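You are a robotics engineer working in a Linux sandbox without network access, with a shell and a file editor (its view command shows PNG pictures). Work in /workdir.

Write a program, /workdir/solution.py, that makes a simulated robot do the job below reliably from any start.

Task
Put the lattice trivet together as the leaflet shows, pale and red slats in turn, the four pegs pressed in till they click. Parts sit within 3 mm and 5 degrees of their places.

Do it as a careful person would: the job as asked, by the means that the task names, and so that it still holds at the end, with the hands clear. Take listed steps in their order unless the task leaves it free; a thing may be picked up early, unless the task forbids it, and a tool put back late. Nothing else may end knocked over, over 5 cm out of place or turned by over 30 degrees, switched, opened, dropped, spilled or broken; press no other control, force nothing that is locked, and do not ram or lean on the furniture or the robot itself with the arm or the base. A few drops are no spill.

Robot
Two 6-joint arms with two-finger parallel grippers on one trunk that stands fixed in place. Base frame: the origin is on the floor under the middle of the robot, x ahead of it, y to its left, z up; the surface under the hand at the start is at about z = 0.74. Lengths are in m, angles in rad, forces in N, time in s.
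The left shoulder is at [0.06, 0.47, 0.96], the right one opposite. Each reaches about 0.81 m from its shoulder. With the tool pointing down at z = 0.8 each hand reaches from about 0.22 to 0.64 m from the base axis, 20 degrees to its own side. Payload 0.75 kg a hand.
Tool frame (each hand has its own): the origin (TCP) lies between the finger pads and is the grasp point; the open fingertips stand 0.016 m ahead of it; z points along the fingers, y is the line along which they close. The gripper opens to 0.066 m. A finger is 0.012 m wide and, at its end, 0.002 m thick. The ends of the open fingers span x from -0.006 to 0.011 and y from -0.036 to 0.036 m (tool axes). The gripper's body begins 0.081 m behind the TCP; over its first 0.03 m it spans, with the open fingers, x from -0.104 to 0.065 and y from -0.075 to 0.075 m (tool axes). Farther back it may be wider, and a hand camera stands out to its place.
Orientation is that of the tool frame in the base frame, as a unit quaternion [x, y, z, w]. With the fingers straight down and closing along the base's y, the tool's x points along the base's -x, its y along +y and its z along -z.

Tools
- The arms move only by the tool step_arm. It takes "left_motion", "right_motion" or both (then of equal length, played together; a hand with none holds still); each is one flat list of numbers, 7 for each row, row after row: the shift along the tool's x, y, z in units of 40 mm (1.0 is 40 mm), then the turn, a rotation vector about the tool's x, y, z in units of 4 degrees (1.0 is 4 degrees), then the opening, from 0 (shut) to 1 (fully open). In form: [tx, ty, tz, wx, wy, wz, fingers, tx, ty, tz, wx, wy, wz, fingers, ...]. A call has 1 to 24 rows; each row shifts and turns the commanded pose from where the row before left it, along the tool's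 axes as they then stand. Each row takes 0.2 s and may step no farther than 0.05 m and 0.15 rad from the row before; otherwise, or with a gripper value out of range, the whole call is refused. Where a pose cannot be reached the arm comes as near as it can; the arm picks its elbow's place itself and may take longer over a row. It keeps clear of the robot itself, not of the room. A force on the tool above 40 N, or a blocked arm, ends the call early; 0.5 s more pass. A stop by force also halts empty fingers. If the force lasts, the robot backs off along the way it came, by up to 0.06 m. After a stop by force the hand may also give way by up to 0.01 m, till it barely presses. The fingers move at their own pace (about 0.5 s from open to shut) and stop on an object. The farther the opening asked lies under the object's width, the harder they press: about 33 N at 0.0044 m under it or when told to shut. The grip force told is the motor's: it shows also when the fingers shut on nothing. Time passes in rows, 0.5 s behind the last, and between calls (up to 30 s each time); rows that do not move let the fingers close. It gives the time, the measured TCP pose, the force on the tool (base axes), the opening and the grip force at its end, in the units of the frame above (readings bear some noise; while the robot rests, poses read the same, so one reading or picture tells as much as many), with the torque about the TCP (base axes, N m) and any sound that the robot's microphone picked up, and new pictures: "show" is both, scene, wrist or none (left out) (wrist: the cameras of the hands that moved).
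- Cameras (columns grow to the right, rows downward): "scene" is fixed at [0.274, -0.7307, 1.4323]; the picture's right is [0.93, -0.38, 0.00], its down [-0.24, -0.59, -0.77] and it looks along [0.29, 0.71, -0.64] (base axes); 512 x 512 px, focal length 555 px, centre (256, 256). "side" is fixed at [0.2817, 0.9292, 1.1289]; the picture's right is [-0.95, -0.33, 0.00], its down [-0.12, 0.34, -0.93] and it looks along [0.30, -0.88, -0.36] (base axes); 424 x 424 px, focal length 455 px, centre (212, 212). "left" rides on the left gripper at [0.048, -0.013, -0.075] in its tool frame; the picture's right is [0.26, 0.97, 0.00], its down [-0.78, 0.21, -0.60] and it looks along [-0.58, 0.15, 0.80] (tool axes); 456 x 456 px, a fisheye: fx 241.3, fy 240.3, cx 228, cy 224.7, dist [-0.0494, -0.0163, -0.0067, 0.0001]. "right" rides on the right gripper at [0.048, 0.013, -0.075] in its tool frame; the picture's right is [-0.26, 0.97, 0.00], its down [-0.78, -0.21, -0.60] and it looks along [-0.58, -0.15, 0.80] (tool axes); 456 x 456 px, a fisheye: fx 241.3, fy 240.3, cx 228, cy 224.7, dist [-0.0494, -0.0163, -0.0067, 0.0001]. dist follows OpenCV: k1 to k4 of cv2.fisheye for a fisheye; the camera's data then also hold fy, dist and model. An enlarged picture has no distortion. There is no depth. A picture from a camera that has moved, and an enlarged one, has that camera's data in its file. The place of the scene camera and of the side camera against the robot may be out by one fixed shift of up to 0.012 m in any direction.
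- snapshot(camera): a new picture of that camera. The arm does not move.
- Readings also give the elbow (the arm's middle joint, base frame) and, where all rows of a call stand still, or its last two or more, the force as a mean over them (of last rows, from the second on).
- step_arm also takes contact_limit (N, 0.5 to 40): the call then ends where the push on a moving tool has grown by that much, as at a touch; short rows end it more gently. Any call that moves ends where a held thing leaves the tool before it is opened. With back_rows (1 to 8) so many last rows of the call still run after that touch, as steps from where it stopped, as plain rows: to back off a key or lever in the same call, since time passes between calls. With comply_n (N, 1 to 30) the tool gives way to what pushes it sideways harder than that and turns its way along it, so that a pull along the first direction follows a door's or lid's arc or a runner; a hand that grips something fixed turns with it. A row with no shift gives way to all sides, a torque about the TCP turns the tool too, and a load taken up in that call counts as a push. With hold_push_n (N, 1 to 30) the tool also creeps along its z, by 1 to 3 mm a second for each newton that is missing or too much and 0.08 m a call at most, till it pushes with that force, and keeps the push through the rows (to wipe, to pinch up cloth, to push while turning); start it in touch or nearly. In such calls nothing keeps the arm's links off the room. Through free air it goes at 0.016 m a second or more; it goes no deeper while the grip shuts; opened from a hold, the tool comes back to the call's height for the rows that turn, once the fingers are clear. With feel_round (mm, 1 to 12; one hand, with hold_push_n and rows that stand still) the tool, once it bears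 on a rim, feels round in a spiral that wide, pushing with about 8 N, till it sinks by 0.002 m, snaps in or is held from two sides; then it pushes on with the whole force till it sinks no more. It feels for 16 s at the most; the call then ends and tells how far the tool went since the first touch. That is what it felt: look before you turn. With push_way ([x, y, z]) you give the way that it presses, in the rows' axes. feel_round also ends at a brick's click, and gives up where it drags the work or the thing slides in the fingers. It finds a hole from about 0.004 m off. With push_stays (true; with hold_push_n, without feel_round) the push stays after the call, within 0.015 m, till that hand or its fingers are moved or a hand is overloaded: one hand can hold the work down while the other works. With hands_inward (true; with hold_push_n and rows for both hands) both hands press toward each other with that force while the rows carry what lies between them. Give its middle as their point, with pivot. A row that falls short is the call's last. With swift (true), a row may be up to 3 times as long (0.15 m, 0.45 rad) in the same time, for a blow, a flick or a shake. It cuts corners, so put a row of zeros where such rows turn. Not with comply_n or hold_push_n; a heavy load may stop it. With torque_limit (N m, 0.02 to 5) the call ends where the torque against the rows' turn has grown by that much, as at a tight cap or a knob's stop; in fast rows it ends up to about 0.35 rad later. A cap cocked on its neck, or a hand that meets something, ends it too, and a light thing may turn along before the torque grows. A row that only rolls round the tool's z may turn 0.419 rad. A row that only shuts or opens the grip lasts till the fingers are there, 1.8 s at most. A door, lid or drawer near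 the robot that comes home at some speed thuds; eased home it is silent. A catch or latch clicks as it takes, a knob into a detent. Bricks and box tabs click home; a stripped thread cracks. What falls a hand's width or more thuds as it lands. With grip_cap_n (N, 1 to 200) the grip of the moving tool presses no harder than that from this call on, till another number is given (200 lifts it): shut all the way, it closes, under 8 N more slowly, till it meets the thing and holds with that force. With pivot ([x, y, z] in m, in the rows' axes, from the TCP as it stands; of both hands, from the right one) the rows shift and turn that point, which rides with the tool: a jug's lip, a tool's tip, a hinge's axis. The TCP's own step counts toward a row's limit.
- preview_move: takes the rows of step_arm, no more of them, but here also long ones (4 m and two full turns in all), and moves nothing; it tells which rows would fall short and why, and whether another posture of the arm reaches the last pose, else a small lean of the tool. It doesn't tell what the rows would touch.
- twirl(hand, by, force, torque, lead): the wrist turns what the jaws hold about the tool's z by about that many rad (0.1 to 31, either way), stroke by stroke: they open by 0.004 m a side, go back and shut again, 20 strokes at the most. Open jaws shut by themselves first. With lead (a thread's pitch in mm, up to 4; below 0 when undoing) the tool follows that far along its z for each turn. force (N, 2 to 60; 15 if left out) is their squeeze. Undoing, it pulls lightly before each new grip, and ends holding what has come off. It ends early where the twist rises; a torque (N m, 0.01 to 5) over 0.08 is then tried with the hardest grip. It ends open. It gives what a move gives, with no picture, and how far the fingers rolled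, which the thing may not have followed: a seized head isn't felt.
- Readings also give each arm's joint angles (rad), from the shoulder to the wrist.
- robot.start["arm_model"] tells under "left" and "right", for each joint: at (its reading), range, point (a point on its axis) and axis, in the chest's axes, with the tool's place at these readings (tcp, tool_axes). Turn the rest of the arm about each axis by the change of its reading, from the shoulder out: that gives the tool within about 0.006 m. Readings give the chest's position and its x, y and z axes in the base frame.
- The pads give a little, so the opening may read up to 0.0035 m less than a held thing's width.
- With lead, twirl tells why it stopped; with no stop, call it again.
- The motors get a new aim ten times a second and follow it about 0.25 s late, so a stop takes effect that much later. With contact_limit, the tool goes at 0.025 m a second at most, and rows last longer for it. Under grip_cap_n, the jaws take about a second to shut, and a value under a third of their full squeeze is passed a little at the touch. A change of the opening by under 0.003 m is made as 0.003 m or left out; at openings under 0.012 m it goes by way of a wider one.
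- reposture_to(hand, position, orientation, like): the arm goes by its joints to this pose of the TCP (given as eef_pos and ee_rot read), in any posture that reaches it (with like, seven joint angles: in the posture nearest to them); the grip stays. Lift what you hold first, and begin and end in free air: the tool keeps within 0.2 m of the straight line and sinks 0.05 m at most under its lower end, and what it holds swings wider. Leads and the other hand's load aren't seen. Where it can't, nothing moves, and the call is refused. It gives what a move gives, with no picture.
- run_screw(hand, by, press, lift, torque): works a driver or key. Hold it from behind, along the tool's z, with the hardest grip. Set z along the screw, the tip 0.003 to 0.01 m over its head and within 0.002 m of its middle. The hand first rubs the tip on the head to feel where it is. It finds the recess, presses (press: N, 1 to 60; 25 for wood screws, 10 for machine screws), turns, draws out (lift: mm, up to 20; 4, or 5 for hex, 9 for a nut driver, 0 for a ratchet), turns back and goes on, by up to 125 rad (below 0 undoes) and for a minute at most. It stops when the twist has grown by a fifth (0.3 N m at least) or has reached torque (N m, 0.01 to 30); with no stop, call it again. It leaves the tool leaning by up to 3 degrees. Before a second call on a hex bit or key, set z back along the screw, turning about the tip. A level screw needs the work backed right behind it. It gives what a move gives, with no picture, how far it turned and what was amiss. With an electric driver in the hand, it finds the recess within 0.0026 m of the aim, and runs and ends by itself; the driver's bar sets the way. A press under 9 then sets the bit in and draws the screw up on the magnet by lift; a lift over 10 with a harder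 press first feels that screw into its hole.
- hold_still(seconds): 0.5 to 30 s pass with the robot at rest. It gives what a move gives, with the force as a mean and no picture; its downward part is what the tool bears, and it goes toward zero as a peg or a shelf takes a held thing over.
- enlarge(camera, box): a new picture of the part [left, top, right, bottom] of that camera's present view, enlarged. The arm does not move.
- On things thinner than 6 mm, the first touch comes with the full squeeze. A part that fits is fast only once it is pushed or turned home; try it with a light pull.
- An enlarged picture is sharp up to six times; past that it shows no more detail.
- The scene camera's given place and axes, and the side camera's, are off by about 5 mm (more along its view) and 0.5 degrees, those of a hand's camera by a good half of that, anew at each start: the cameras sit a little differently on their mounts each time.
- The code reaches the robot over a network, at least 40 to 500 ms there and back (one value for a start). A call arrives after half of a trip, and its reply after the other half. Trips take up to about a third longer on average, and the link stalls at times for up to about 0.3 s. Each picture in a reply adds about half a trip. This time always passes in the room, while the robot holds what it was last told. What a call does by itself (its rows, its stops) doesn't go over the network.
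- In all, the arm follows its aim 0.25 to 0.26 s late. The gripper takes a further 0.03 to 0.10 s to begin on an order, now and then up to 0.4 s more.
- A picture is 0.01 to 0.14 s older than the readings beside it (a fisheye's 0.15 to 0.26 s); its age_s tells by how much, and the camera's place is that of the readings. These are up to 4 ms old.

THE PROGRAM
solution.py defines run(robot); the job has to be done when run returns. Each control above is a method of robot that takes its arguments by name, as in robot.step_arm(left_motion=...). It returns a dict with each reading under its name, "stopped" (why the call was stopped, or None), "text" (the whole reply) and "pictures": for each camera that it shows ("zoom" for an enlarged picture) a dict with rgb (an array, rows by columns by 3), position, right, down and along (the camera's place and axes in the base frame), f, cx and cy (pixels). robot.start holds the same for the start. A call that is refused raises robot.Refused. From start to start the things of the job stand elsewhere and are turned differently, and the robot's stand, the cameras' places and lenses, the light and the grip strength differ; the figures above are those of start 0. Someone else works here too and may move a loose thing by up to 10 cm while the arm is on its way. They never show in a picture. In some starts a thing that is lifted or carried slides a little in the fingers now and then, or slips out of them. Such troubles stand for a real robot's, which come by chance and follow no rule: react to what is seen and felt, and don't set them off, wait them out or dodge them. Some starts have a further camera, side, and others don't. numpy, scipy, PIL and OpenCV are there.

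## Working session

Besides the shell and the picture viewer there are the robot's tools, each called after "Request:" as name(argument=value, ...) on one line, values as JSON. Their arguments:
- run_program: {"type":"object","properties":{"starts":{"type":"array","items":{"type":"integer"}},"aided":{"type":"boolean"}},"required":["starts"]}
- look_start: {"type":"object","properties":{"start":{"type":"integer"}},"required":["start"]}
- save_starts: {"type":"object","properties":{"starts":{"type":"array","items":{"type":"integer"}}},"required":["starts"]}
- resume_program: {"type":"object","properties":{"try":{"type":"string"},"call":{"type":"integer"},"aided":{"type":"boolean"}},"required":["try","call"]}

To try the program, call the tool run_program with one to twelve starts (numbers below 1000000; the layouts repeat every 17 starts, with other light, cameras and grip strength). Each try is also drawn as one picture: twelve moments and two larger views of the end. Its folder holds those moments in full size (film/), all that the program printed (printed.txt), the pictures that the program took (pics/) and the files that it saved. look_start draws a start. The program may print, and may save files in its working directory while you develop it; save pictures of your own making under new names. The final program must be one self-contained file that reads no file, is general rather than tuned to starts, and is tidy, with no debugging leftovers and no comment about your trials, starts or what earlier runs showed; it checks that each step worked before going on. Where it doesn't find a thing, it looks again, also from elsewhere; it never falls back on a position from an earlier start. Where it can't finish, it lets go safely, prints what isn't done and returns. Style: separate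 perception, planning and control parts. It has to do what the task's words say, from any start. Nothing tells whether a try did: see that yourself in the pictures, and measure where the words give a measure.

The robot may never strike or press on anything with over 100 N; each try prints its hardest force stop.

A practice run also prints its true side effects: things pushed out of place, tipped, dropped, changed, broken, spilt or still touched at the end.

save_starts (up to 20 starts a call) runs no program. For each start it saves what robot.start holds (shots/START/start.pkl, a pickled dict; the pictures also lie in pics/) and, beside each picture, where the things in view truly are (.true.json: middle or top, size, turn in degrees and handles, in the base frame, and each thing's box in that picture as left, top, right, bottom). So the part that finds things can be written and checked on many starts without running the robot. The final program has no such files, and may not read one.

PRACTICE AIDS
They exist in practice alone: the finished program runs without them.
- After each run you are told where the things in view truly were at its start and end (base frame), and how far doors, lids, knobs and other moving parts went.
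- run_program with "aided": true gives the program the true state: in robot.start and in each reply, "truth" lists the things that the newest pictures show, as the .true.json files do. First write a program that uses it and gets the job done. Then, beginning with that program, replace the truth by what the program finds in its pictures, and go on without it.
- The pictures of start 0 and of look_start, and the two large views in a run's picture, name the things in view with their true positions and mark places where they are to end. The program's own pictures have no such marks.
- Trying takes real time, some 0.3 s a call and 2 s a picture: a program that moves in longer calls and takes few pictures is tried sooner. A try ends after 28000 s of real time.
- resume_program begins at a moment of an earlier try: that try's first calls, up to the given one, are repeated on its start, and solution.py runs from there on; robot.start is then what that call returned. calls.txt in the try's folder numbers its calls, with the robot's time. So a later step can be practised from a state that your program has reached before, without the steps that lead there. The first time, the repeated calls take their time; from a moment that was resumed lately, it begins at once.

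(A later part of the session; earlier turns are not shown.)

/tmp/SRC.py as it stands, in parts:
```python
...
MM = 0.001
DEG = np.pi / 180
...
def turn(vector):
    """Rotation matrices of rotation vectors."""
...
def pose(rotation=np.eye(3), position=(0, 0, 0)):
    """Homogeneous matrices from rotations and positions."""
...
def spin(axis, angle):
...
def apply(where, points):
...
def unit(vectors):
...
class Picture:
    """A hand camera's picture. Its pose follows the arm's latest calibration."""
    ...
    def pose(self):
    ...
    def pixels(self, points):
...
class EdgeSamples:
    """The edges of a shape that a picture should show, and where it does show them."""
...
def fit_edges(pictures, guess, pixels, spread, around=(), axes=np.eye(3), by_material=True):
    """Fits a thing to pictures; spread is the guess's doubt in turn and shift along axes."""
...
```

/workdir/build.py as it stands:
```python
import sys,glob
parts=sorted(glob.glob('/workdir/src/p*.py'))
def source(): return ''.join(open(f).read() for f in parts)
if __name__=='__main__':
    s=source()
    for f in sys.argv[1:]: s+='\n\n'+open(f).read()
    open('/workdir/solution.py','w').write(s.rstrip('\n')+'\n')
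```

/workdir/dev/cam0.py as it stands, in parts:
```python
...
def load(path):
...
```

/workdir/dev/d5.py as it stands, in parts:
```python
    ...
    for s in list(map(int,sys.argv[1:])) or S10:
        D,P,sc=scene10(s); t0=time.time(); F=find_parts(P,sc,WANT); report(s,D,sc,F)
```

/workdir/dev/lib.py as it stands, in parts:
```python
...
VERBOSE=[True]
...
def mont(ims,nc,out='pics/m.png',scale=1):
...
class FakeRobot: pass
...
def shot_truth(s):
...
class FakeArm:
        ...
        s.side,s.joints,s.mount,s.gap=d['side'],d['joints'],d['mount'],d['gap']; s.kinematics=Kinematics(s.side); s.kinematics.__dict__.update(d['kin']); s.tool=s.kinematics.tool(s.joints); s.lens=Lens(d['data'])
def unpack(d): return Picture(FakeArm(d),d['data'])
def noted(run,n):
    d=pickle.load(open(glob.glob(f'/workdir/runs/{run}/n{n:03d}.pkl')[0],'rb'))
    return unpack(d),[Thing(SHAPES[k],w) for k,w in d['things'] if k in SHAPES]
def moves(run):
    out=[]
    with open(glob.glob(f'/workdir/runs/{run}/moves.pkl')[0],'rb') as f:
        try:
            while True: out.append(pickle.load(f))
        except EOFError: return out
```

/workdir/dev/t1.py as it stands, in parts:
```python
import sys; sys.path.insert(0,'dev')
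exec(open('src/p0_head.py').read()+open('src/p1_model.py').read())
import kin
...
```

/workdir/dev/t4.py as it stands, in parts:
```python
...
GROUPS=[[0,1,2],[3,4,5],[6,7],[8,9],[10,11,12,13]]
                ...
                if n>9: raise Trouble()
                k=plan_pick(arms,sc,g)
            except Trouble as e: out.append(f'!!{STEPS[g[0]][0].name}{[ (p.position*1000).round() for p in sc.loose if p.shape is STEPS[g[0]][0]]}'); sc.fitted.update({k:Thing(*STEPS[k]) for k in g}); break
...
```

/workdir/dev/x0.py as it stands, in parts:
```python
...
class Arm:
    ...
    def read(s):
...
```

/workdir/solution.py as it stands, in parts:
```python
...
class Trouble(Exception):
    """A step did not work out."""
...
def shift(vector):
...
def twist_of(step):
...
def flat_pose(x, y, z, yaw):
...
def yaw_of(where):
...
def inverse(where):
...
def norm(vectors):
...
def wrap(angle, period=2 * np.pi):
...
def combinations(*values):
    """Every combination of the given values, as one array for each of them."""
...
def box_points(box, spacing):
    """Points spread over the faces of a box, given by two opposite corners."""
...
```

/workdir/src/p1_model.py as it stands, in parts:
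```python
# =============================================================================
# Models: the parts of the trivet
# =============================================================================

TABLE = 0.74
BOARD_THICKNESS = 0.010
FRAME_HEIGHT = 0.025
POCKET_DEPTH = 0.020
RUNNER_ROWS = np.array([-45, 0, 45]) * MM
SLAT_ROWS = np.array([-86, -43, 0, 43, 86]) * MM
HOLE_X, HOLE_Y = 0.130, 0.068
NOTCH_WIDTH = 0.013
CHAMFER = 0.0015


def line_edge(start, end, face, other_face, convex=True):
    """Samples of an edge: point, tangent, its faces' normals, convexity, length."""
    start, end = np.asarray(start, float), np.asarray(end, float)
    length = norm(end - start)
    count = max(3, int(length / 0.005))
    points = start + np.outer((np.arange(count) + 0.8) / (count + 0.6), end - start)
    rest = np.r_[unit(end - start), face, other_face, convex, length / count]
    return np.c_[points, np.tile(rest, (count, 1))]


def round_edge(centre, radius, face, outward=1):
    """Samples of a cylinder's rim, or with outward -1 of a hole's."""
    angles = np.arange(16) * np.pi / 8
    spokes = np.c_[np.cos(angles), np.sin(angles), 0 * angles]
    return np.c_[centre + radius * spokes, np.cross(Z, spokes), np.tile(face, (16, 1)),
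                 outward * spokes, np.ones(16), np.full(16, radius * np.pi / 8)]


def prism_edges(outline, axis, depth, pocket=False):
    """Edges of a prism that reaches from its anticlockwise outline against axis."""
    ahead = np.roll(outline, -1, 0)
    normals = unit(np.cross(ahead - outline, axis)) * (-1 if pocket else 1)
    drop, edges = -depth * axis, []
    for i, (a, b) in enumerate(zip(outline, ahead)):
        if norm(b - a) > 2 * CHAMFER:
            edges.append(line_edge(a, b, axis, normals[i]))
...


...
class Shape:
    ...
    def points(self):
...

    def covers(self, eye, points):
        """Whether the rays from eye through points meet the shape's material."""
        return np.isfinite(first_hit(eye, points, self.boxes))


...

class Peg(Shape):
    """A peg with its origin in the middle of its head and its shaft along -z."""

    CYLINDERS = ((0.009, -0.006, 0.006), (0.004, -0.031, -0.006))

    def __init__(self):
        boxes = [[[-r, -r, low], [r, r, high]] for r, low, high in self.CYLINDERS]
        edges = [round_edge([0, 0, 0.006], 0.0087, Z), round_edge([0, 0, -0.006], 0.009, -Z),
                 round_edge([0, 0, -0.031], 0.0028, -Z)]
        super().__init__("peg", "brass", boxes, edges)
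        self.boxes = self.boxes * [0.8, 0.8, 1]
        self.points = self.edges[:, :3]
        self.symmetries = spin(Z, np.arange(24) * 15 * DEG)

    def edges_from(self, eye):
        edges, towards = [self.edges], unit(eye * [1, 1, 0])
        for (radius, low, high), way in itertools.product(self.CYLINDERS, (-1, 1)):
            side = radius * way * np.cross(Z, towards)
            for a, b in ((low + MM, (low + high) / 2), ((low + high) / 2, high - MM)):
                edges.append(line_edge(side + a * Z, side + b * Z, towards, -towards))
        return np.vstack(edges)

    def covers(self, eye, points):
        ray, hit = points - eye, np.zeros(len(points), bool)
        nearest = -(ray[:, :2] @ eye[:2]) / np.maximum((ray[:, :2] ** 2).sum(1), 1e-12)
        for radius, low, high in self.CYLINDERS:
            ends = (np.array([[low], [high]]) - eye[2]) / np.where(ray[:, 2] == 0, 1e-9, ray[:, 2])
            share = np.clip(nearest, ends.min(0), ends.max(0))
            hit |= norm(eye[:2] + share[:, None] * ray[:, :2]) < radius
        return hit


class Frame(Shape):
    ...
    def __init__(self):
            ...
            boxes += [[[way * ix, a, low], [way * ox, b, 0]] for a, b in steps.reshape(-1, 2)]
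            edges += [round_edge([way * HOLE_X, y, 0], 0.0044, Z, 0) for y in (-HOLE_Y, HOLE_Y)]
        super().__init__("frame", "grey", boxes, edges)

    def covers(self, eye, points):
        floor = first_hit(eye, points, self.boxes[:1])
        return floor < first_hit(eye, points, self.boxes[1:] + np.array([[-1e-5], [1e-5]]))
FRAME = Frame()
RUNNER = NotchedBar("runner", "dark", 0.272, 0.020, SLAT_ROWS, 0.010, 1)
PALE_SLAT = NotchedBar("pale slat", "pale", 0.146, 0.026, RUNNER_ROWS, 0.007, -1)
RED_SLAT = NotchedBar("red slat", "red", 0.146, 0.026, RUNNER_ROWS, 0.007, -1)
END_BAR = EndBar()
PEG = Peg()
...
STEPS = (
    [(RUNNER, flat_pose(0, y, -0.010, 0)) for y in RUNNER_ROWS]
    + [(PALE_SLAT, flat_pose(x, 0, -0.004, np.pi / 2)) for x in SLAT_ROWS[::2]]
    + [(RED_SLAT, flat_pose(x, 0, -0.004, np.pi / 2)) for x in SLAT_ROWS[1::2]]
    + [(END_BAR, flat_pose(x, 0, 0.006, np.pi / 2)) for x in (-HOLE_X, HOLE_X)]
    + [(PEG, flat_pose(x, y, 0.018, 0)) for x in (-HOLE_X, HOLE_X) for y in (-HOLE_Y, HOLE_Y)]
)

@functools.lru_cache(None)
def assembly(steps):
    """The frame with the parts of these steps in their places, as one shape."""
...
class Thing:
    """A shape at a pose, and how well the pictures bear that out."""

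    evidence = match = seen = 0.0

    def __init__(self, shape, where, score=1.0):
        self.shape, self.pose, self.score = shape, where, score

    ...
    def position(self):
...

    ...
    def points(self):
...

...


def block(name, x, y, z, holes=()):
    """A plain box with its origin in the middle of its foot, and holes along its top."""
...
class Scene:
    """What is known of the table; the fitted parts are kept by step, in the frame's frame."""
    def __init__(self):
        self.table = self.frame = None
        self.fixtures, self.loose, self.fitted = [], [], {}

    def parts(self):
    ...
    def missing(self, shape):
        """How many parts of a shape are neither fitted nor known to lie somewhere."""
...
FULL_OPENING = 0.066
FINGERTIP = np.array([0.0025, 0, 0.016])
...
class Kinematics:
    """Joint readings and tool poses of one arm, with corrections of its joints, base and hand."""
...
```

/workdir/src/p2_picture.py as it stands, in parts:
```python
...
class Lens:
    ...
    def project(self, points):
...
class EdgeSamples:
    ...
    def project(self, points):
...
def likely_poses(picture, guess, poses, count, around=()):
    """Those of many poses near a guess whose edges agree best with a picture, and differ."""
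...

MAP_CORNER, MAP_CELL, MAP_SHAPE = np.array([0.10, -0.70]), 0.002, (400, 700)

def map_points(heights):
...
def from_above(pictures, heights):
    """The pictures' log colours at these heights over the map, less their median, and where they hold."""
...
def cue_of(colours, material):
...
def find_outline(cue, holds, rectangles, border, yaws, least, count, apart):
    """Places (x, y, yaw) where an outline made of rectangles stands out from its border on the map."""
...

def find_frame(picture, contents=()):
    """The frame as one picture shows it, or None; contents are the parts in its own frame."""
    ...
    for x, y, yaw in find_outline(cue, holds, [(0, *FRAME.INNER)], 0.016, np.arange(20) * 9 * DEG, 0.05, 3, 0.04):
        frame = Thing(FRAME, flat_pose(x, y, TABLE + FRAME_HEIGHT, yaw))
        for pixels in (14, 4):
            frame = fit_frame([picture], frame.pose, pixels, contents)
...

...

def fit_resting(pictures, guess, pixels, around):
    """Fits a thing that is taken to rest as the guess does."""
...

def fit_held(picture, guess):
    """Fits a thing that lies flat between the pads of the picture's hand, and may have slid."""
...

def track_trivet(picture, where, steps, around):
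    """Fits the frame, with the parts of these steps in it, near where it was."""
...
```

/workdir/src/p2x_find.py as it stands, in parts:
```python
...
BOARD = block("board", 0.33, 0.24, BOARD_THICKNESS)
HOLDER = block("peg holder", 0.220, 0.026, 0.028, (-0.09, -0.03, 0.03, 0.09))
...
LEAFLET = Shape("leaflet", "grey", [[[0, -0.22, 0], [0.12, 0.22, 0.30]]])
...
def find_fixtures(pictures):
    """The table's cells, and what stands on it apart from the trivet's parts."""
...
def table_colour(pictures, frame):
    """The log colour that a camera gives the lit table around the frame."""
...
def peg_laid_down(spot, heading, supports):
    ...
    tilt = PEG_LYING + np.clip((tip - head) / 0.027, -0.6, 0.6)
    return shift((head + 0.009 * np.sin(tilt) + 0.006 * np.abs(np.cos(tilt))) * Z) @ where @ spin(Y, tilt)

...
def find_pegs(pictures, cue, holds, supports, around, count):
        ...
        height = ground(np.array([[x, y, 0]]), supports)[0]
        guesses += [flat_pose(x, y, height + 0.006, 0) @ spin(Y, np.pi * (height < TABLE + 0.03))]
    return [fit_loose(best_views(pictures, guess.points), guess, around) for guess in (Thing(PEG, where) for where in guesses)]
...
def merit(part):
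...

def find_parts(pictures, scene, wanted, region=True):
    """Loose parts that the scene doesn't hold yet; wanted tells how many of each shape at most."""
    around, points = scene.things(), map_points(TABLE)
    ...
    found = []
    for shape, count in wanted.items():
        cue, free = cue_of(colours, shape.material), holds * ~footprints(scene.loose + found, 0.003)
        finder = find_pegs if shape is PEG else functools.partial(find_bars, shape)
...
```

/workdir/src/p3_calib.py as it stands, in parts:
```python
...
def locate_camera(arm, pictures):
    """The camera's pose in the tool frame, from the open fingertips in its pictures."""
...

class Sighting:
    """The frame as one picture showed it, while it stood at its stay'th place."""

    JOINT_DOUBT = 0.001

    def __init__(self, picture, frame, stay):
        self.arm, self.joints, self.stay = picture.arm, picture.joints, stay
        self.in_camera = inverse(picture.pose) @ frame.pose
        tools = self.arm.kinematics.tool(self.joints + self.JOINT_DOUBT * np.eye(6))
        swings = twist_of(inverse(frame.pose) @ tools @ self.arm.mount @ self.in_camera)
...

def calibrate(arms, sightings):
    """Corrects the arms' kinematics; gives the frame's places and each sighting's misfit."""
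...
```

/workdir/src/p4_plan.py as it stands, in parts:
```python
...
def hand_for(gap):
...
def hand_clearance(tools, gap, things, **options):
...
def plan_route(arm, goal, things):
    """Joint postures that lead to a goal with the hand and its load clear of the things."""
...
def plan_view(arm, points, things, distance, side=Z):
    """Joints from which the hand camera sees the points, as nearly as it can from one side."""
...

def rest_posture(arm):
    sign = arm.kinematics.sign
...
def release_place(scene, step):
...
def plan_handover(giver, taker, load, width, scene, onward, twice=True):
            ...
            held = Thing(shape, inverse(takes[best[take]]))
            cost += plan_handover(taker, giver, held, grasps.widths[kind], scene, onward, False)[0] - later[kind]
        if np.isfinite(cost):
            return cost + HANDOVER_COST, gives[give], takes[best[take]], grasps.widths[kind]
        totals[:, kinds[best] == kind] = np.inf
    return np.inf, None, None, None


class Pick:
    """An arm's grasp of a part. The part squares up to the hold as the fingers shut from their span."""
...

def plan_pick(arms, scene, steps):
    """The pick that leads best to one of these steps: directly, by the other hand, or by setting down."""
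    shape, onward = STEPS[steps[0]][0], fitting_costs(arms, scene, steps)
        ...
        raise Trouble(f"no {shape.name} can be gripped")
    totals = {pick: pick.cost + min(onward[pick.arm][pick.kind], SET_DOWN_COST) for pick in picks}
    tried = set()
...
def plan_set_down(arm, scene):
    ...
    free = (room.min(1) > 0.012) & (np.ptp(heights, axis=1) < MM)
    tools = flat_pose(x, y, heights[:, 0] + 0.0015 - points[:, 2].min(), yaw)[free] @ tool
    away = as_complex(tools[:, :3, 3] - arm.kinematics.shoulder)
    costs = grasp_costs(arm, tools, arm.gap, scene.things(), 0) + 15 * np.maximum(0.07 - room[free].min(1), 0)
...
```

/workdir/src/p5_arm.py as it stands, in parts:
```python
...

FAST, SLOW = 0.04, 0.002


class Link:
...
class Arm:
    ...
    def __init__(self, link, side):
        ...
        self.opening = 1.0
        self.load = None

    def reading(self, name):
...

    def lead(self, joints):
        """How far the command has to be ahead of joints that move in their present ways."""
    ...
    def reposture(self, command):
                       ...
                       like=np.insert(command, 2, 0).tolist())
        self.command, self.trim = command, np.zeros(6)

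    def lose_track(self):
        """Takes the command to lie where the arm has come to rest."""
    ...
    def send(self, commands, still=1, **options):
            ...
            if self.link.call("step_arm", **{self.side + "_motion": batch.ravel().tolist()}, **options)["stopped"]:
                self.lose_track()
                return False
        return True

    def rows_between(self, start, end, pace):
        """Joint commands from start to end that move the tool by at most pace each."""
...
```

```bash
cd /workdir/runs/033_start1; cut -c1-220 notes.txt; cut -d' ' -f2- texts.txt | sed 's/[0-9.-]\+/N/g' | sort | uniq -c | sort -rn | cut -c1-400 | head
```

```text
#392  TRY 48 0 48.013 1.124 [ 0.  0. -3.] -0.004
#395 [n087] pick peg 0.940 0.810 0.783 [ -4.1 -16.8   1.   -0.1   1.    0.4]
#398  close_on [-0.9 -1.1  2.5 -0.7 -1.  -0.5] None
#399  gap 0.016 32.9
#401 [n088] load 0.735 0.528 [-9.7 -3.7  5.5  0.6  0.2  0.4] 0.016
#402  moved 0.016
#403  moved 0.016
#404 [n089] load 0.926 0.510 [-2.9 91.2  2.  -3.5  0.2  3.2] 0.016
#418 [n090] search [300.3 259.6 760. ] 0.060 [('peg', array([300., 258., 749.]), np.float64(0.85), np.float64(0.73))]
#418 [n091] search [300.3 259.6 760. ] 0.060 [('peg', array([300., 258., 749.]), np.float64(0.85), np.float64(0.73))]
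#418  TRY 48 0 31.538 0.619 [ 0.  0. -5.] 0.003
#421 [n092] pick peg 0.934 0.837 0.798 [ 0.8  2.1 -0.7  0.8  0.1 -0.6]
#424  close_on [-1.  -7.5  0.3 -1.1  0.9 -2.1] None
#425  gap 0.016 33.1
#427 [n093] load 0.819 0.582 [-0.5 37.6  0.5  0.2  0.2  1.9] 0.016
#428  moved 0.016
#429  moved 0.016
#430 [n094] load 0.812 0.583 [ 0.9  2.3 -1.1 -0.1  0.1  0.2] 0.016
#443 [n095] search [482.1 479.9 760. ] 0.060 [('peg', array([481., 480., 751.]), np.float64(0.82), np.float64(0.69))]
#443 [n096] search [482.1 479.9 760. ] 0.060 [('peg', array([481., 480., 751.]), np.float64(0.82), np.float64(0.69))]
#443  TRY 20 0 22.370 0.303 [ 0.  0. -7.] 0.006
#446 [n097] pick peg 0.754 0.717 0.797 [-21.  -11.6   5.    0.4  -0.2  -1. ]
#449  close_on [ 1.3 -8.3 -3.3 -1.1 -0.1 -0.4] None
#450  gap 0.016 32.9
#452 [n098] load 0.767 0.570 [-4.6 75.7  6.2 -0.5  0.2  0.5] 0.016
#453  moved 0.016
#454  moved 0.016
#455 [n099] load 0.744 0.570 [-0.7  7.5  1.1 -0.2 -0.   0.3] 0.016
#459     reply stopped in row 5 (left hand): the force on the tool changed by as much as was asked; the commanded pose now lies on the row's line, as far along as the tool got []
#468 [n100] search [477.5 479.6 760. ] 0.060 [('peg', array([477., 480., 750.]), np.float64(0.82), np.float64(0.65))]
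#468 [n101] search [477.5 479.6 760. ] 0.060 [('peg', array([477., 480., 750.]), np.float64(0.82), np.float64(0.65))]
#468  TRY 20 0 18.676 0.357 [ 0.  0. -7.] 0.005
#471 [n102] pick peg 0.710 0.710 0.808 [-33.   29.5  10.    0.2  -0.4  -0.9]
#474  close_on [ 1.2  7.4  0.9  0.2 -0.6  0.2] None
#475  gap 0.016 33.1
#477 [n103] load 0.732 0.566 [-6.1 21.   8.3  0.1  0.3 -0.3] 0.016
#478  moved 0.016
#479  moved 0.016
#480 [n104] load 0.715 0.566 [-2.5  3.   3.7 -0.2 -0.   0.3] 0.016
#493 [n105] search [479.9 480.6 760. ] 0.060 [('peg', array([480., 481., 750.]), np.float64(0.84), np.float64(0.71))]
#493 [n106] search [479.9 480.6 760. ] 0.060 [('peg', array([480., 481., 750.]), np.float64(0.84), np.float64(0.71))]
#493  TRY 0 0 2.063 0.260 [ 0. -0. -7.] -0.001
#496 [n107] pick peg 0.802 0.725 0.803 [ -9.7 -20.    2.8   0.5  -0.    0.4]
#499  close_on [ 1.5  1.7  1.   0.1  0.5 -0.1] None
#500  gap 0.016 32.9
#502 [n108] load 0.675 0.559 [ -0.6 -44.1   2.9   1.5   0.1  -0.8] 0.016
#503  moved 0.016
#504  moved 0.016
#505 [n109] load 0.794 0.551 [  -0.8 -277.6    2.     4.9   -0.3   -6.9] 0.016
#505  trouble no room to set the peg down
#512 [n110] search [480.4 481.4 760. ] 0.060 [('peg', array([476., 481., 750.]), np.float64(0.77), np.float64(0.64))]
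#512 [n111] search [480.4 481.4 760. ] 0.060 [('peg', array([476., 481., 750.]), np.float64(0.77), np.float64(0.64))]
#512  TRY 10 1 11.694 1.211 [-20.   0.  -3.] 0.003
#515 [n112] pick peg 0.897 0.701 0.807 [-28.1   1.3   5.5  -0.4  -0.3   0.6]
#518  close_on [ 2.2  3.5 -0.4  0.7 -0.7  0.1] None
#519  gap 0.007 33.5
#521 [n113] load 0.832 0.179 [ -0.6 168.8  -6.4  -0.6  -0.3  -3.7] 0.006
#522  moved 0.006
#523  moved 0.006
#524 [n114] load 0.878 0.181 [-0.5 52.7 -2.8  0.  -0.1 -0.4] 0.006
#524  trouble no room to set the peg down
#531 [n115] search [476.3 481.1 760. ] 0.060 [('peg', array([469., 479., 749.]), np.float64(0.72), np.float64(0.66))]
#531 [n116] search [476.3 481.1 760. ] 0.060 [('peg', array([469., 479., 749.]), np.float64(0.72), np.float64(0.66))]
#531  TRY 35 0 26.828 0.631 [ 0. -0. -5.] -0.002
#534 [n117] pick peg 0.819 0.761 0.797 [-29.3  -6.6   4.9   0.5  -0.2  -0.7]
#537  close_on [-1.  -2.5 -2.4 -0.8  0.4 -1.4] None
#538  gap 0.016 32.8
#540 [n118] load 0.776 0.561 [  0.2 -16.9  -0.4   0.8   0.2  -0.1] 0.016
#541  moved 0.016
#542  moved 0.016
#543 [n119] load 0.745 0.562 [ 1.2  7.6 -1.6 -0.2  0.1  0.1] 0.016
#547     reply stopped in row 4 (left hand): the force on the tool changed by as much as was asked; the commanded pose now lies on the row's line, as far along as the tool got []
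#556 [n120] search [478.9 479.9 760. ] 0.060 [('peg', array([477., 480., 751.]), np.float64(0.77), np.float64(0.65))]
#556 [n121] search [478.9 479.9 760. ] 0.060 [('peg', array([477., 480., 751.]), np.float64(0.77), np.float64(0.65))]
    101 step_arm ['taken', 'arm_model'] ["left joints allow a turn about the tool's z of: [N, N]"]
     35 snapshot ['taken', 'arm_model'] ['taken']
     26 reposture_to ['taken', 'arm_model'] []
      2 step_arm ['taken', 'arm_model'] ["left joints allow a turn about the tool's z of: [N, N]", "stopped in row N (left hand): the force on the tool changed by as much as was asked; the commanded pose now lies on the row's line, as far along as the tool got"]
```

```bash
cd /workdir/dev; python3 - <<'E'
from lib import *
ims=[]
for n in (88,89,108,109,113,114):
    im=np.array(Image.open(f'/workdir/runs/033_start1/n{n:03d}.png'))[230:530,300:600].copy(); cv2.putText(im,str(n),(5,25),0,.8,(255,255,255),2); ims.append(im)
mont(ims,6,scale=.9)
E
```

```text
(no output)
```

View /workdir/pics/m.png

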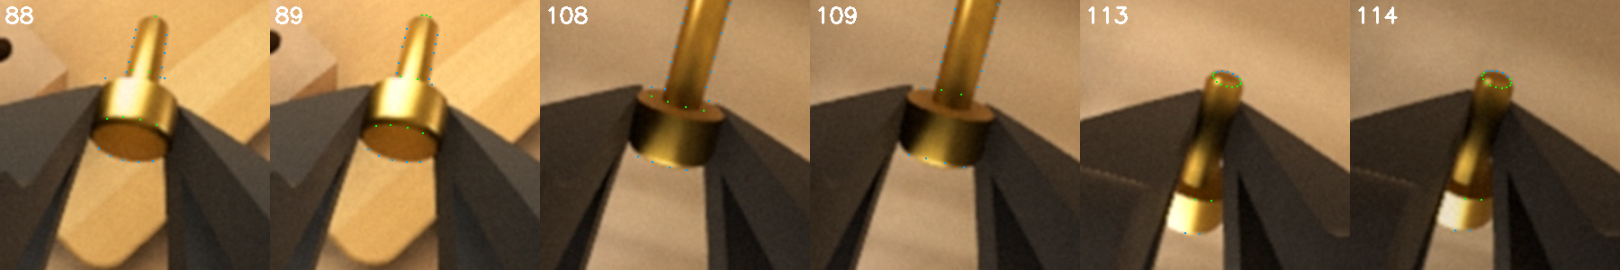

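```bash
cd /workdir/dev; cat > p1.py <<'E'
from lib import *
ims=[]
for f,n in zip(sorted(glob.glob('/workdir/runs/031_start1/zoom*')),(70,72,74,76)):
    z,d,uv=pickle.load(open(f,'rb')); p,(t,)=noted('031_start1',n); q=Picture(p.arm,z)
    g=t
    for w in (12,4): g=fit_edges([q],g,w,(.1,.1,.1,.004,.004,.004))
    print(n,g.score,g.match,(g.position-t.position)*1000,np.arccos(g.pose[2,2])/DEG,g.position[2])
    u,v=q.pixels(apply(g.pose,np.array([[0,0,-.012]])))[0].astype(int)
    im=cv2.resize(np.clip((q.rgb/255.)**.7*300,0,255).astype(np.uint8),None,fx=2,fy=2,interpolation=cv2.INTER_CUBIC)
    for (a,b) in EdgeSamples(q,PEG,g.pose,()).pixels*2: cv2.circle(im,(int(a),int(b)),1,(0,80,255),-1)
    ims.append(im[max(0,2*v-220):2*v+220,max(0,2*u-220):2*u+220])
mont(ims,4,scale=.9)
E
python3 p1.py; grep -h -A12 '"brass peg"' ../shots/1/pics/*.true.json | tr -d ' \n' | cut -c1-600
```

```text
70 0.7426141019590092 0.5946767207890586 [ 1.69  1.98 -4.43] 81.80611125296751 0.7554655822124687
72 0.7177897114070548 0.7035488750812737 [ 2.22  1.08 -2.84] 5.277953955592644 0.7800773509308502
74 0.8044929902363963 0.6306867254235686 [ 1.13  1.43 -2.12] 74.23565187709234 0.7481267221388811
76 0.7882999247879792 0.6181223172186018 [-1.35 -0.82  3.05] 68.96977821599842 0.7586100772506049
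{"time_s":0.0,"things":[{"name":"trivetframe","centre":[0.539,-0.002,0.752],"size":[0.29,0.17,0.025],"yaw":15.0,"tilt":0,"foot_top_z":[0.74,0.765],"box":[53,111,165,245]},{"name":"longdarkrunner","centre":[0.535,0.201,0.76],"size":[0.272,0.012,0.02],"yaw":0.0,"tilt":0,"foot_top_z":[0.75,0.77],"box":[188,147,224,258]},{"name":"longdarkrunner","centre":[0.535,0.245,0.76],"size":[0.272,0.012,0.02],"yaw":0.0,"tilt":0,"foot_top_z":[0.75,0.77],"box":[206,153,249,262]},{"name":"longdarkrunner","centre":[0.535,0.289,0.76],"size":[0.272,0.012,0.02],"yaw":0.0,"tilt":0,"foot_top_z":[0.75,0.77],"box":[224
```

View /workdir/pics/m.png

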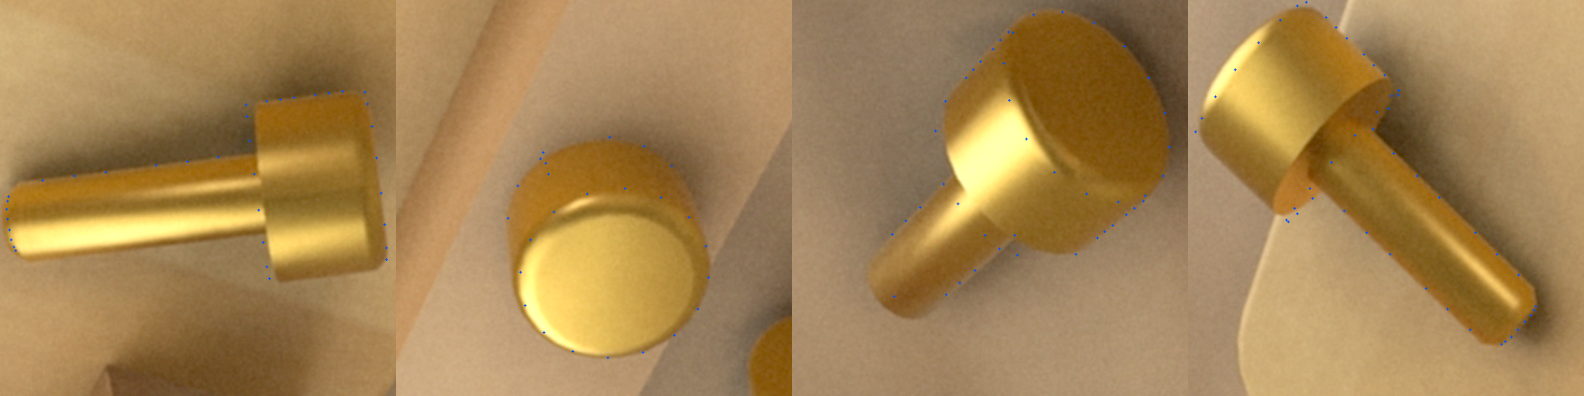

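```bash
cd /workdir; python3 - <<'E'
p='src/p1_model.py'; s=open(p).read()
old=s[s.index("class Peg(Shape):"):s.index("    def covers(self, eye, points):\n        ray, hit")]
new='''class Peg(Shape):
    """A peg with its origin in the middle of its head and its shaft along -z; both ends are rounded."""

    HEAD, SHAFT, ROUNDING = 0.011, 0.026, 0.0015

    def __init__(self):
        self.cylinders = [(0.009, -self.HEAD / 2, self.HEAD / 2), (0.004, -self.HEAD / 2 - self.SHAFT, -self.HEAD / 2)]
        boxes = [[[-r, -r, low], [r, r, high]] for r, low, high in self.cylinders]
        super().__init__("peg", "brass", boxes, [round_edge(-self.HEAD / 2 * Z, 0.009, -Z, count=32)])
        self.boxes = self.boxes * [0.7, 0.7, 1]
        self.tip = self.bounds[0, 2] * Z
        self.points = np.vstack([round_edge(z * Z, r, Z)[:, :3] for r, low, high in self.cylinders for z in (low, high)])
        self.symmetries = spin(Z, np.arange(24) * 15 * DEG)

    def edges_from(self, eye):
        edges, towards = [self.edges], unit(eye * [1, 1, 0])
        for (radius, low, high), end in zip(self.cylinders, (1, -1)):
            for side in np.outer((-radius, radius), np.cross(Z, towards)):
                ends = side + np.outer(np.linspace(low + 1.2 * MM, high - 1.2 * MM, 3 - end), Z)
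                edges += [line_edge(a, b, towards, -towards) for a, b in zip(ends, ends[1:])]
            rim = round_edge(((high if end > 0 else low) - end * self.ROUNDING) * Z, radius - self.ROUNDING, Z,
                             count=24 + 8 * end)
            sights = unit(eye - rim[:, :3])
            normals = unit(np.cross(rim[:, 3:6], sights))
            normals *= np.sign(normals @ (end * Z) + (normals * rim[:, 9:12]).sum(1))[:, None]
            outline = (normals @ (end * Z) > -0.1) & ((normals * rim[:, 9:12]).sum(1) > -0.1)
            edges.append(np.c_[rim[:, :3] + self.ROUNDING * normals, rim[:, 3:6], sights, -sights, rim[:, 12:]][outline])
        return np.vstack(edges)

'''
s=s.replace(old,new).replace("in self.CYLINDERS:","in self.cylinders:")
old=s[s.index("def round_edge("):s.index("def prism_edges(")]
new='''def round_edge(centre, radius, face, outward=1, count=16):
    """Samples of a cylinder's rim, or with outward 0 of a hole's."""
    spokes = turn(np.outer(np.arange(count) * 2 * np.pi / count, Z)) @ X
    return np.c_[centre + radius * spokes, np.cross(Z, spokes), np.tile(face, (count, 1)),
                 outward * spokes, np.ones(count), np.full(count, radius * 2 * np.pi / count)]


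'''
s=s.replace(old,new); open(p,'w').write(s)
E
cd dev; python3 - <<'E'
from lib import *
print({(tuple(t['size']),t['tilt'],t['centre'][2],tuple(t['foot_top_z'])) for s in (1,16,0) for t in shot_truth(s) if 'peg' in t['name']})
D=[]
for f,n in zip(sorted(glob.glob('/workdir/runs/031_start1/zoom*')),(70,72,74,76)):
    z,d,uv=pickle.load(open(f,'rb')); p,(t,)=noted('031_start1',n); D.append((Picture(p.arm,z),t))
for H,L,F in itertools.product((10,10.5,11,11.5),(25,26,27),(1,1.5,2)):
    Peg.HEAD,Peg.SHAFT,Peg.ROUNDING=H*MM,L*MM,F*MM; PEG.__init__(); o=[]; zs=[]
    for q,t in D:
        g=t
        for w in (12,4): g=fit_edges([q],g,w,(.1,.1,.1,.004,.004,.004))
        o.append(g.match); zs.append(g.position[2]*1000)
    if np.mean(o)>.72: print(H,L,F,np.array(o),np.mean(o).round(3),np.array(zs).round(1))
E
```

```text
{((0.018, 0.018, 0.037), 78, 0.747, (0.735, 0.76)), ((0.018, 0.018, 0.037), 0, 0.77, (0.752, 0.789)), ((0.018, 0.018, 0.037), 79, 0.757, (0.743, 0.771)), ((0.018, 0.018, 0.037), 79, 0.747, (0.731, 0.763)), ((0.018, 0.018, 0.037), 62, 0.751, (0.735, 0.768)), ((0.018, 0.018, 0.037), 180, 0.758, (0.74, 0.777)), ((0.018, 0.018, 0.037), 79, 0.747, (0.733, 0.761))}
10.5 26 1 [0.65 0.6  0.88 0.86] 0.746 [760.4 783.3 749.1 759. ]
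10.5 26 1.5 [0.7  0.59 0.87 0.83] 0.749 [761.2 783.9 750.1 759.6]
10.5 26 2 [0.73 0.6  0.83 0.79] 0.737 [761.7 784.5 751.1 759.6]
11 25 1 [0.84 0.56 0.88 0.62] 0.725 [759.9 782.4 747.9 760.5]
11 25 1.5 [0.82 0.65 0.88 0.6 ] 0.736 [760.3 784.1 748.9 760.9]
11 26 2 [0.87 0.6  0.91 0.71] 0.771 [760.  783.9 749.6 758.7]
```

```bash
cd /workdir; python3 - <<'E'
def sub(p,*pairs):
    s=open(p).read()
    for a,b in pairs:
        if isinstance(a,tuple):
            i=s.index(a[0]); j=s.index(a[1],i) if a[1] else len(s); s=s[:i]+b+s[j:]
        else:
            assert a in s,a; s=s.replace(a,b)
    open(p,'w').write(s)
open('dev/ed.py','w').write('''def sub(p,*pairs):
    p='/workdir/'+p; s=open(p).read()
    for a,b in pairs:
        if isinstance(a,tuple):
            i=s.index(a[0]); j=s.index(a[1],i) if a[1] else len(s); s=s[:i]+b+s[j:]
        else:
            assert a in s,a; s=s.replace(a,b)
    open(p,'w').write(s)
''')
sub('src/p1_model.py',("0.011, 0.026, 0.0015","0.011, 0.026, 0.002"),("flat_pose(x, y, 0.018, 0)","flat_pose(x, y, 0.0175, 0)"),
("""    evidence = match = seen = 0.0
""","""    evidence = match = seen = 0.0
    inspected = False
"""))
sub('src/p2x_find.py',("0.006 * np.abs(np.cos(tilt))","PEG.HEAD / 2 * np.abs(np.cos(tilt))"),("flat_pose(x, y, height + 0.006, 0)","flat_pose(x, y, height + PEG.HEAD / 2, 0)"))
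sub('src/p2_picture.py',
(("def find_frame(","def fit_resting("),'''def find_frame(picture, steps=()):
    """The frame, with the parts of these steps in it, wherever one picture shows it; or None."""
    colours, holds = from_above([picture], TABLE + 0.012)
    found = []
    for x, y, yaw in find_outline(cue_of(colours, "grey"), holds, [(0, *FRAME.INNER)], 0.016,
                                  np.arange(30) * 6 * DEG, 0.03, 3, 0.04):
        frame = Thing(FRAME, flat_pose(x, y, TABLE + FRAME_HEIGHT, yaw))
        for pixels in (14, 4):
            if steps:
                frame = track_trivet(picture, frame.pose, steps)
            else:
                frame = fit_edges([picture], frame, pixels, (0.06,) * 3 + (0.02,) * 3)
        if frame.seen > 0.3 and (frame.match > SURE_MATCH if steps else frame.score > 0.6):
            found.append(frame)
    return max(found, key=lambda frame: frame.evidence, default=None)


'''),
('''MAP_CORNER, MAP_CELL, MAP_SHAPE =''','''SURE_MATCH = 0.5
MAP_CORNER, MAP_CELL, MAP_SHAPE ='''),
(("def fit_held(","def track_trivet("),'''HELD_SPREAD = (0.015, 0.1, 0.015, 0.004, 0.0005, 0.003)


def fit_held(picture, guess):
    """Fits a thing that lies flat between the pads of the picture's hand, and may have slid."""
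    tool, grid = picture.arm.tool, np.arange(-5, 6) * 0.0016
    x, z, pitch = combinations(grid, grid[1:-1], np.arange(-14, 15) * (0.06 if guess.shape is PEG else 0.016))
    pad = tool @ shift(FINGERTIP - 0.006 * Z)
    poses = pad @ flat_pose(x, 0, z, 0) @ spin(Y, pitch) @ inverse(pad) @ guess.pose
    fits = [fit_edges([picture], Thing(guess.shape, where), 2.5, HELD_SPREAD, (), tool[:3, :3], False)
            for where in [guess.pose] + likely_poses(picture, guess, poses, 4)]
    return max(fits, key=lambda fit: fit.match + 0.05 * (fit is fits[0]))


def fit_held_closely(close_up, guesses):
    """Refines guesses of a held thing in an enlarged picture."""
    axes = close_up.arm.tool[:3, :3]
    fits = [fit_edges([close_up], guess, pixels, HELD_SPREAD, (), axes, False) for guess in guesses for pixels in (4, 9)]
    return max(fits, key=lambda fit: fit.match)


'''),
("def track_trivet(picture, where, steps, around):","def track_trivet(picture, where, steps, around=()):"))
sub('src/p3_calib.py',
(("class Sighting:","    JOINT_DOUBT"),'''class Sighting:
    """The frame as one picture showed it, while it stood at its stay'th place; heading tells its way round."""

'''),
('''    def __init__(self, picture, frame, stay):
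        self.arm, self.joints, self.stay = picture.arm, picture.joints, stay
        self.in_camera = inverse(picture.pose) @ frame.pose
''','''    def __init__(self, picture, frame, stay):
        self.arm, self.joints, self.stay = picture.arm, picture.joints, stay
        self.in_camera = inverse(picture.pose) @ frame.pose
'''),
("; heading tells its way round",""),
(("def calibrate(",None),'''def solve_calibration(arms, sightings, stays):
    """The arms' corrected kinematics, the frame's last place, and how far each sighting can be trusted."""
    doubt = np.array([15, 8, 8, 50, 30, 30, 4, 5, 4, 4, 2, 1.5, 4, 4, 4, 1, 1, 1.5]) * 1e-3
    stay_of = np.unique(stays, return_inverse=True)[1]
    arm_of = np.array([arms.index(sighting.arm) for sighting in sightings])
    joints, in_camera, weights = [np.array([getattr(sighting, name) for sighting in sightings])
                                  for name in ("joints", "in_camera", "weight")]

    def unpack(values):
        models = [Kinematics(arm.side, part * doubt) for arm, part in zip(arms, values[:36].reshape(2, 18))]
        x, y, yaw = values[36:].reshape(-1, 3).T
        return models, flat_pose(x, y, TABLE + FRAME_HEIGHT, yaw)

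    def misfits(values):
        models, places = unpack(values)
        cameras = np.zeros((len(sightings), 4, 4))
        for i, arm in enumerate(arms):
            cameras[arm_of == i] = models[i].tool(joints[arm_of == i]) @ arm.mount
        return (weights @ twist_of(inverse(places[stay_of]) @ cameras @ in_camera)[..., None])[..., 0]

    def residuals(values, trust):
        return np.r_[(misfits(values) * trust[:, None]).ravel(), values[:36]]

    lasts = {stay: sighting.pose for stay, sighting in zip(stay_of, sightings)}
    values = np.r_[np.zeros(36), np.ravel([[*where[:2, 3], yaw_of(where)] for where in lasts.values()])]
    trust = np.ones(len(sightings))
    for limit in (30, 10, 5, 4):
        values = least_squares(residuals, values, args=(trust,), loss="soft_l1", f_scale=2, x_scale="jac",
                               max_nfev=8).x
        trust = 1 / (1 + (norm(misfits(values)) / limit) ** 4)
    models, places = unpack(values)
    return models, places[-1], 1 / (1 + (norm(misfits(values)) / 7) ** 4)


def calibrate(arms, sightings):
    """Corrects the arms' kinematics, allowing for one unseen move of the frame; gives its place and the trust."""
    stays = np.array([sighting.stay for sighting in sightings])
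    solution = solve_calibration(arms, sightings, stays)
    if (solution[2][stays == stays[-1]] < 0.5).sum() > 1:
        splits = [stays + (np.arange(len(stays)) >= at) for at in np.flatnonzero(stays == stays[-1])[1:]]
        other, split = max(((solve_calibration(arms, sightings, split), split) for split in splits),
                           key=lambda option: option[0][2].sum())
        if other[2].sum() > solution[2].sum() + 1.3:
            solution = other
            for sighting, stay in zip(sightings, split):
                sighting.stay = stay
    for arm, model in zip(arms, solution[0]):
        arm.kinematics = model
    return solution[1:]


'''))
sub('src/p2_picture.py',
("def find_frame(picture, steps=()):\n    \"\"\"The frame, with the parts of these steps in it, wherever one picture shows it; or None.\"\"\"",
 "def find_frame(picture, heading, steps):\n    \"\"\"The frame with the parts of these steps, anywhere in one picture and the way round nearer to heading; or None.\"\"\""),
("flat_pose(x, y, TABLE + FRAME_HEIGHT, yaw))\n        for pixels","flat_pose(x, y, TABLE + FRAME_HEIGHT, heading + wrap(yaw - heading, np.pi)))\n        for pixels"))
sub('src/p4_plan.py',
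("    tools = flat_pose(x, y, heights[:, 0] + 0.0015 - points[:, 2].min(), yaw)[free] @ tool\n",
 "    lowest = min(points[:, 2].min() - 0.0015, hand_clearance(tool[None], arm.gap + 0.008, [], floor=0)[0] - 0.0015)\n    tools = flat_pose(x, y, heights[:, 0] - lowest, yaw)[free] @ tool\n"),
("def plan_pick(arms, scene, steps):\n    \"\"\"The pick that leads best to one of these steps: directly, by the other hand, or by setting down.\"\"\"",
 "def plan_pick(arms, scene, steps, failed):\n    \"\"\"The pick that leads best to one of these steps: directly, by the other hand, or by setting down.\"\"\""),
("    totals = {pick: pick.cost + min(","""    for pick, tool in itertools.product(picks, failed):
        miss = twist_of(inverse(tool) @ pick.tool)
        pick.cost += 2 * (norm(miss[3:]) < 0.02 and norm(miss[:3]) < 0.3)
    totals = {pick: pick.cost + min("""),
("""grasps.widths[kind]


def picks_of""","""grasps.widths[kind]

    @property
    def tool(self):
        return self.part.pose @ self.approach


def picks_of"""),
("def rest_posture(arm):",'''def view_side(bearing, slant):
    """The direction from what is looked at to the camera."""
    return turn(bearing * Z) @ turn(slant * Y) @ Z


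def square(middle, half):
    return middle + half * box_points([[-1, -1, 0], [1, 1, 0]], 0.5)


def rest_posture(arm):'''))
sub('src/p5_arm.py',
('''    def lead(self''','''    def close_up(self, points):
        """An enlarged picture of these points."""
        pixels = self.lens.project(apply(inverse(self.tool @ self.mount), points))
        size = int(np.clip(np.ptp(pixels, axis=0).max() + 40, 130, self.lens.size))
        corner = np.clip((pixels.min(0) + pixels.max(0) - size) / 2, 0, self.lens.size - size).astype(int)
        reply = self.link.call("enlarge", camera=self.side, box=np.r_[corner, corner + size].tolist())
        return Picture(self, reply["pictures"]["zoom"])

    def check_hold(self):
        if self.load and self.gap < EMPTY_GAP:
            raise Trouble(f"the {self.load.shape.name} has left the {self.side} hand")

    def lead(self'''),
("        self.command, self.trim = command, np.zeros(6)\n","        self.command, self.trim = command, np.zeros(6)\n        self.check_hold()\n"),
("                self.lose_track()\n                return False\n        return True","                self.lose_track()\n                self.check_hold()\n                return False\n        self.check_hold()\n        return True"),
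("FAST, SLOW = 0.04, 0.002\n","FAST, SLOW = 0.04, 0.002\nEMPTY_GAP = 0.004\n"),
("        self.load = None\n","        self.load = self.table_colour = None\n"))
open('src/p6_skills.py','w').write('''# =============================================================================
# Control: moving about and looking
# =============================================================================

class Observer:
    """Moves both arms about freely, and keeps the scene up to date with their cameras."""

    def __init__(self, robot):
        self.link, self.scene = Link(robot), Scene()
        self.arms = [Arm(self.link, side) for side in ("left", "right")]
        self.random = np.random.default_rng(0)
        self.sightings, self.stay = [], 0

    def other(self, arm):
        return self.arms[arm is self.arms[0]]

    def nearest_first(self, spot):
        return sorted(self.arms, key=lambda arm: (bool(arm.load), norm(arm.kinematics.shoulder - spot)))

    def travel(self, arm, joints):
        other = self.other(arm)
        things = self.scene.things() + [Thing(hand_for(other.gap), other.tool)] + ([other.held] if other.load else [])
        if not arm.follow(plan_route(arm, joints, things), pace=0.03 if arm.load else 0.045):
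            raise Trouble(f"the {arm.side} arm was stopped on its way: {self.link.reply['stopped']}")

    def rest(self, arm):
        if np.abs(arm.joints - rest_posture(arm)).max() > 0.1:
            self.travel(arm, rest_posture(arm))

    def hover(self, arm, tool):
        """Takes the tool to a pose in free air, with the other arm out of the way."""
        self.rest(self.other(arm))
        self.travel(arm, arm.kinematics.joints(tool))
        arm.reposture(arm.command - arm.trim)

    def view(self, arm, points, distance, side=Z):
        """A picture of the points in a list, which is empty where the arm can't take one."""
        joints = plan_view(arm, points, self.scene.things(), distance, side)
        if joints is None:
            return []
        self.hover(arm, arm.kinematics.tool(joints))
        return [arm.picture(calibrated=arm.table_colour is not None)]

    def two_views(self, points, distance):
        """Pictures of the points from either side of the nearest free arm."""
        arm = self.nearest_first(points.mean(0))[0]
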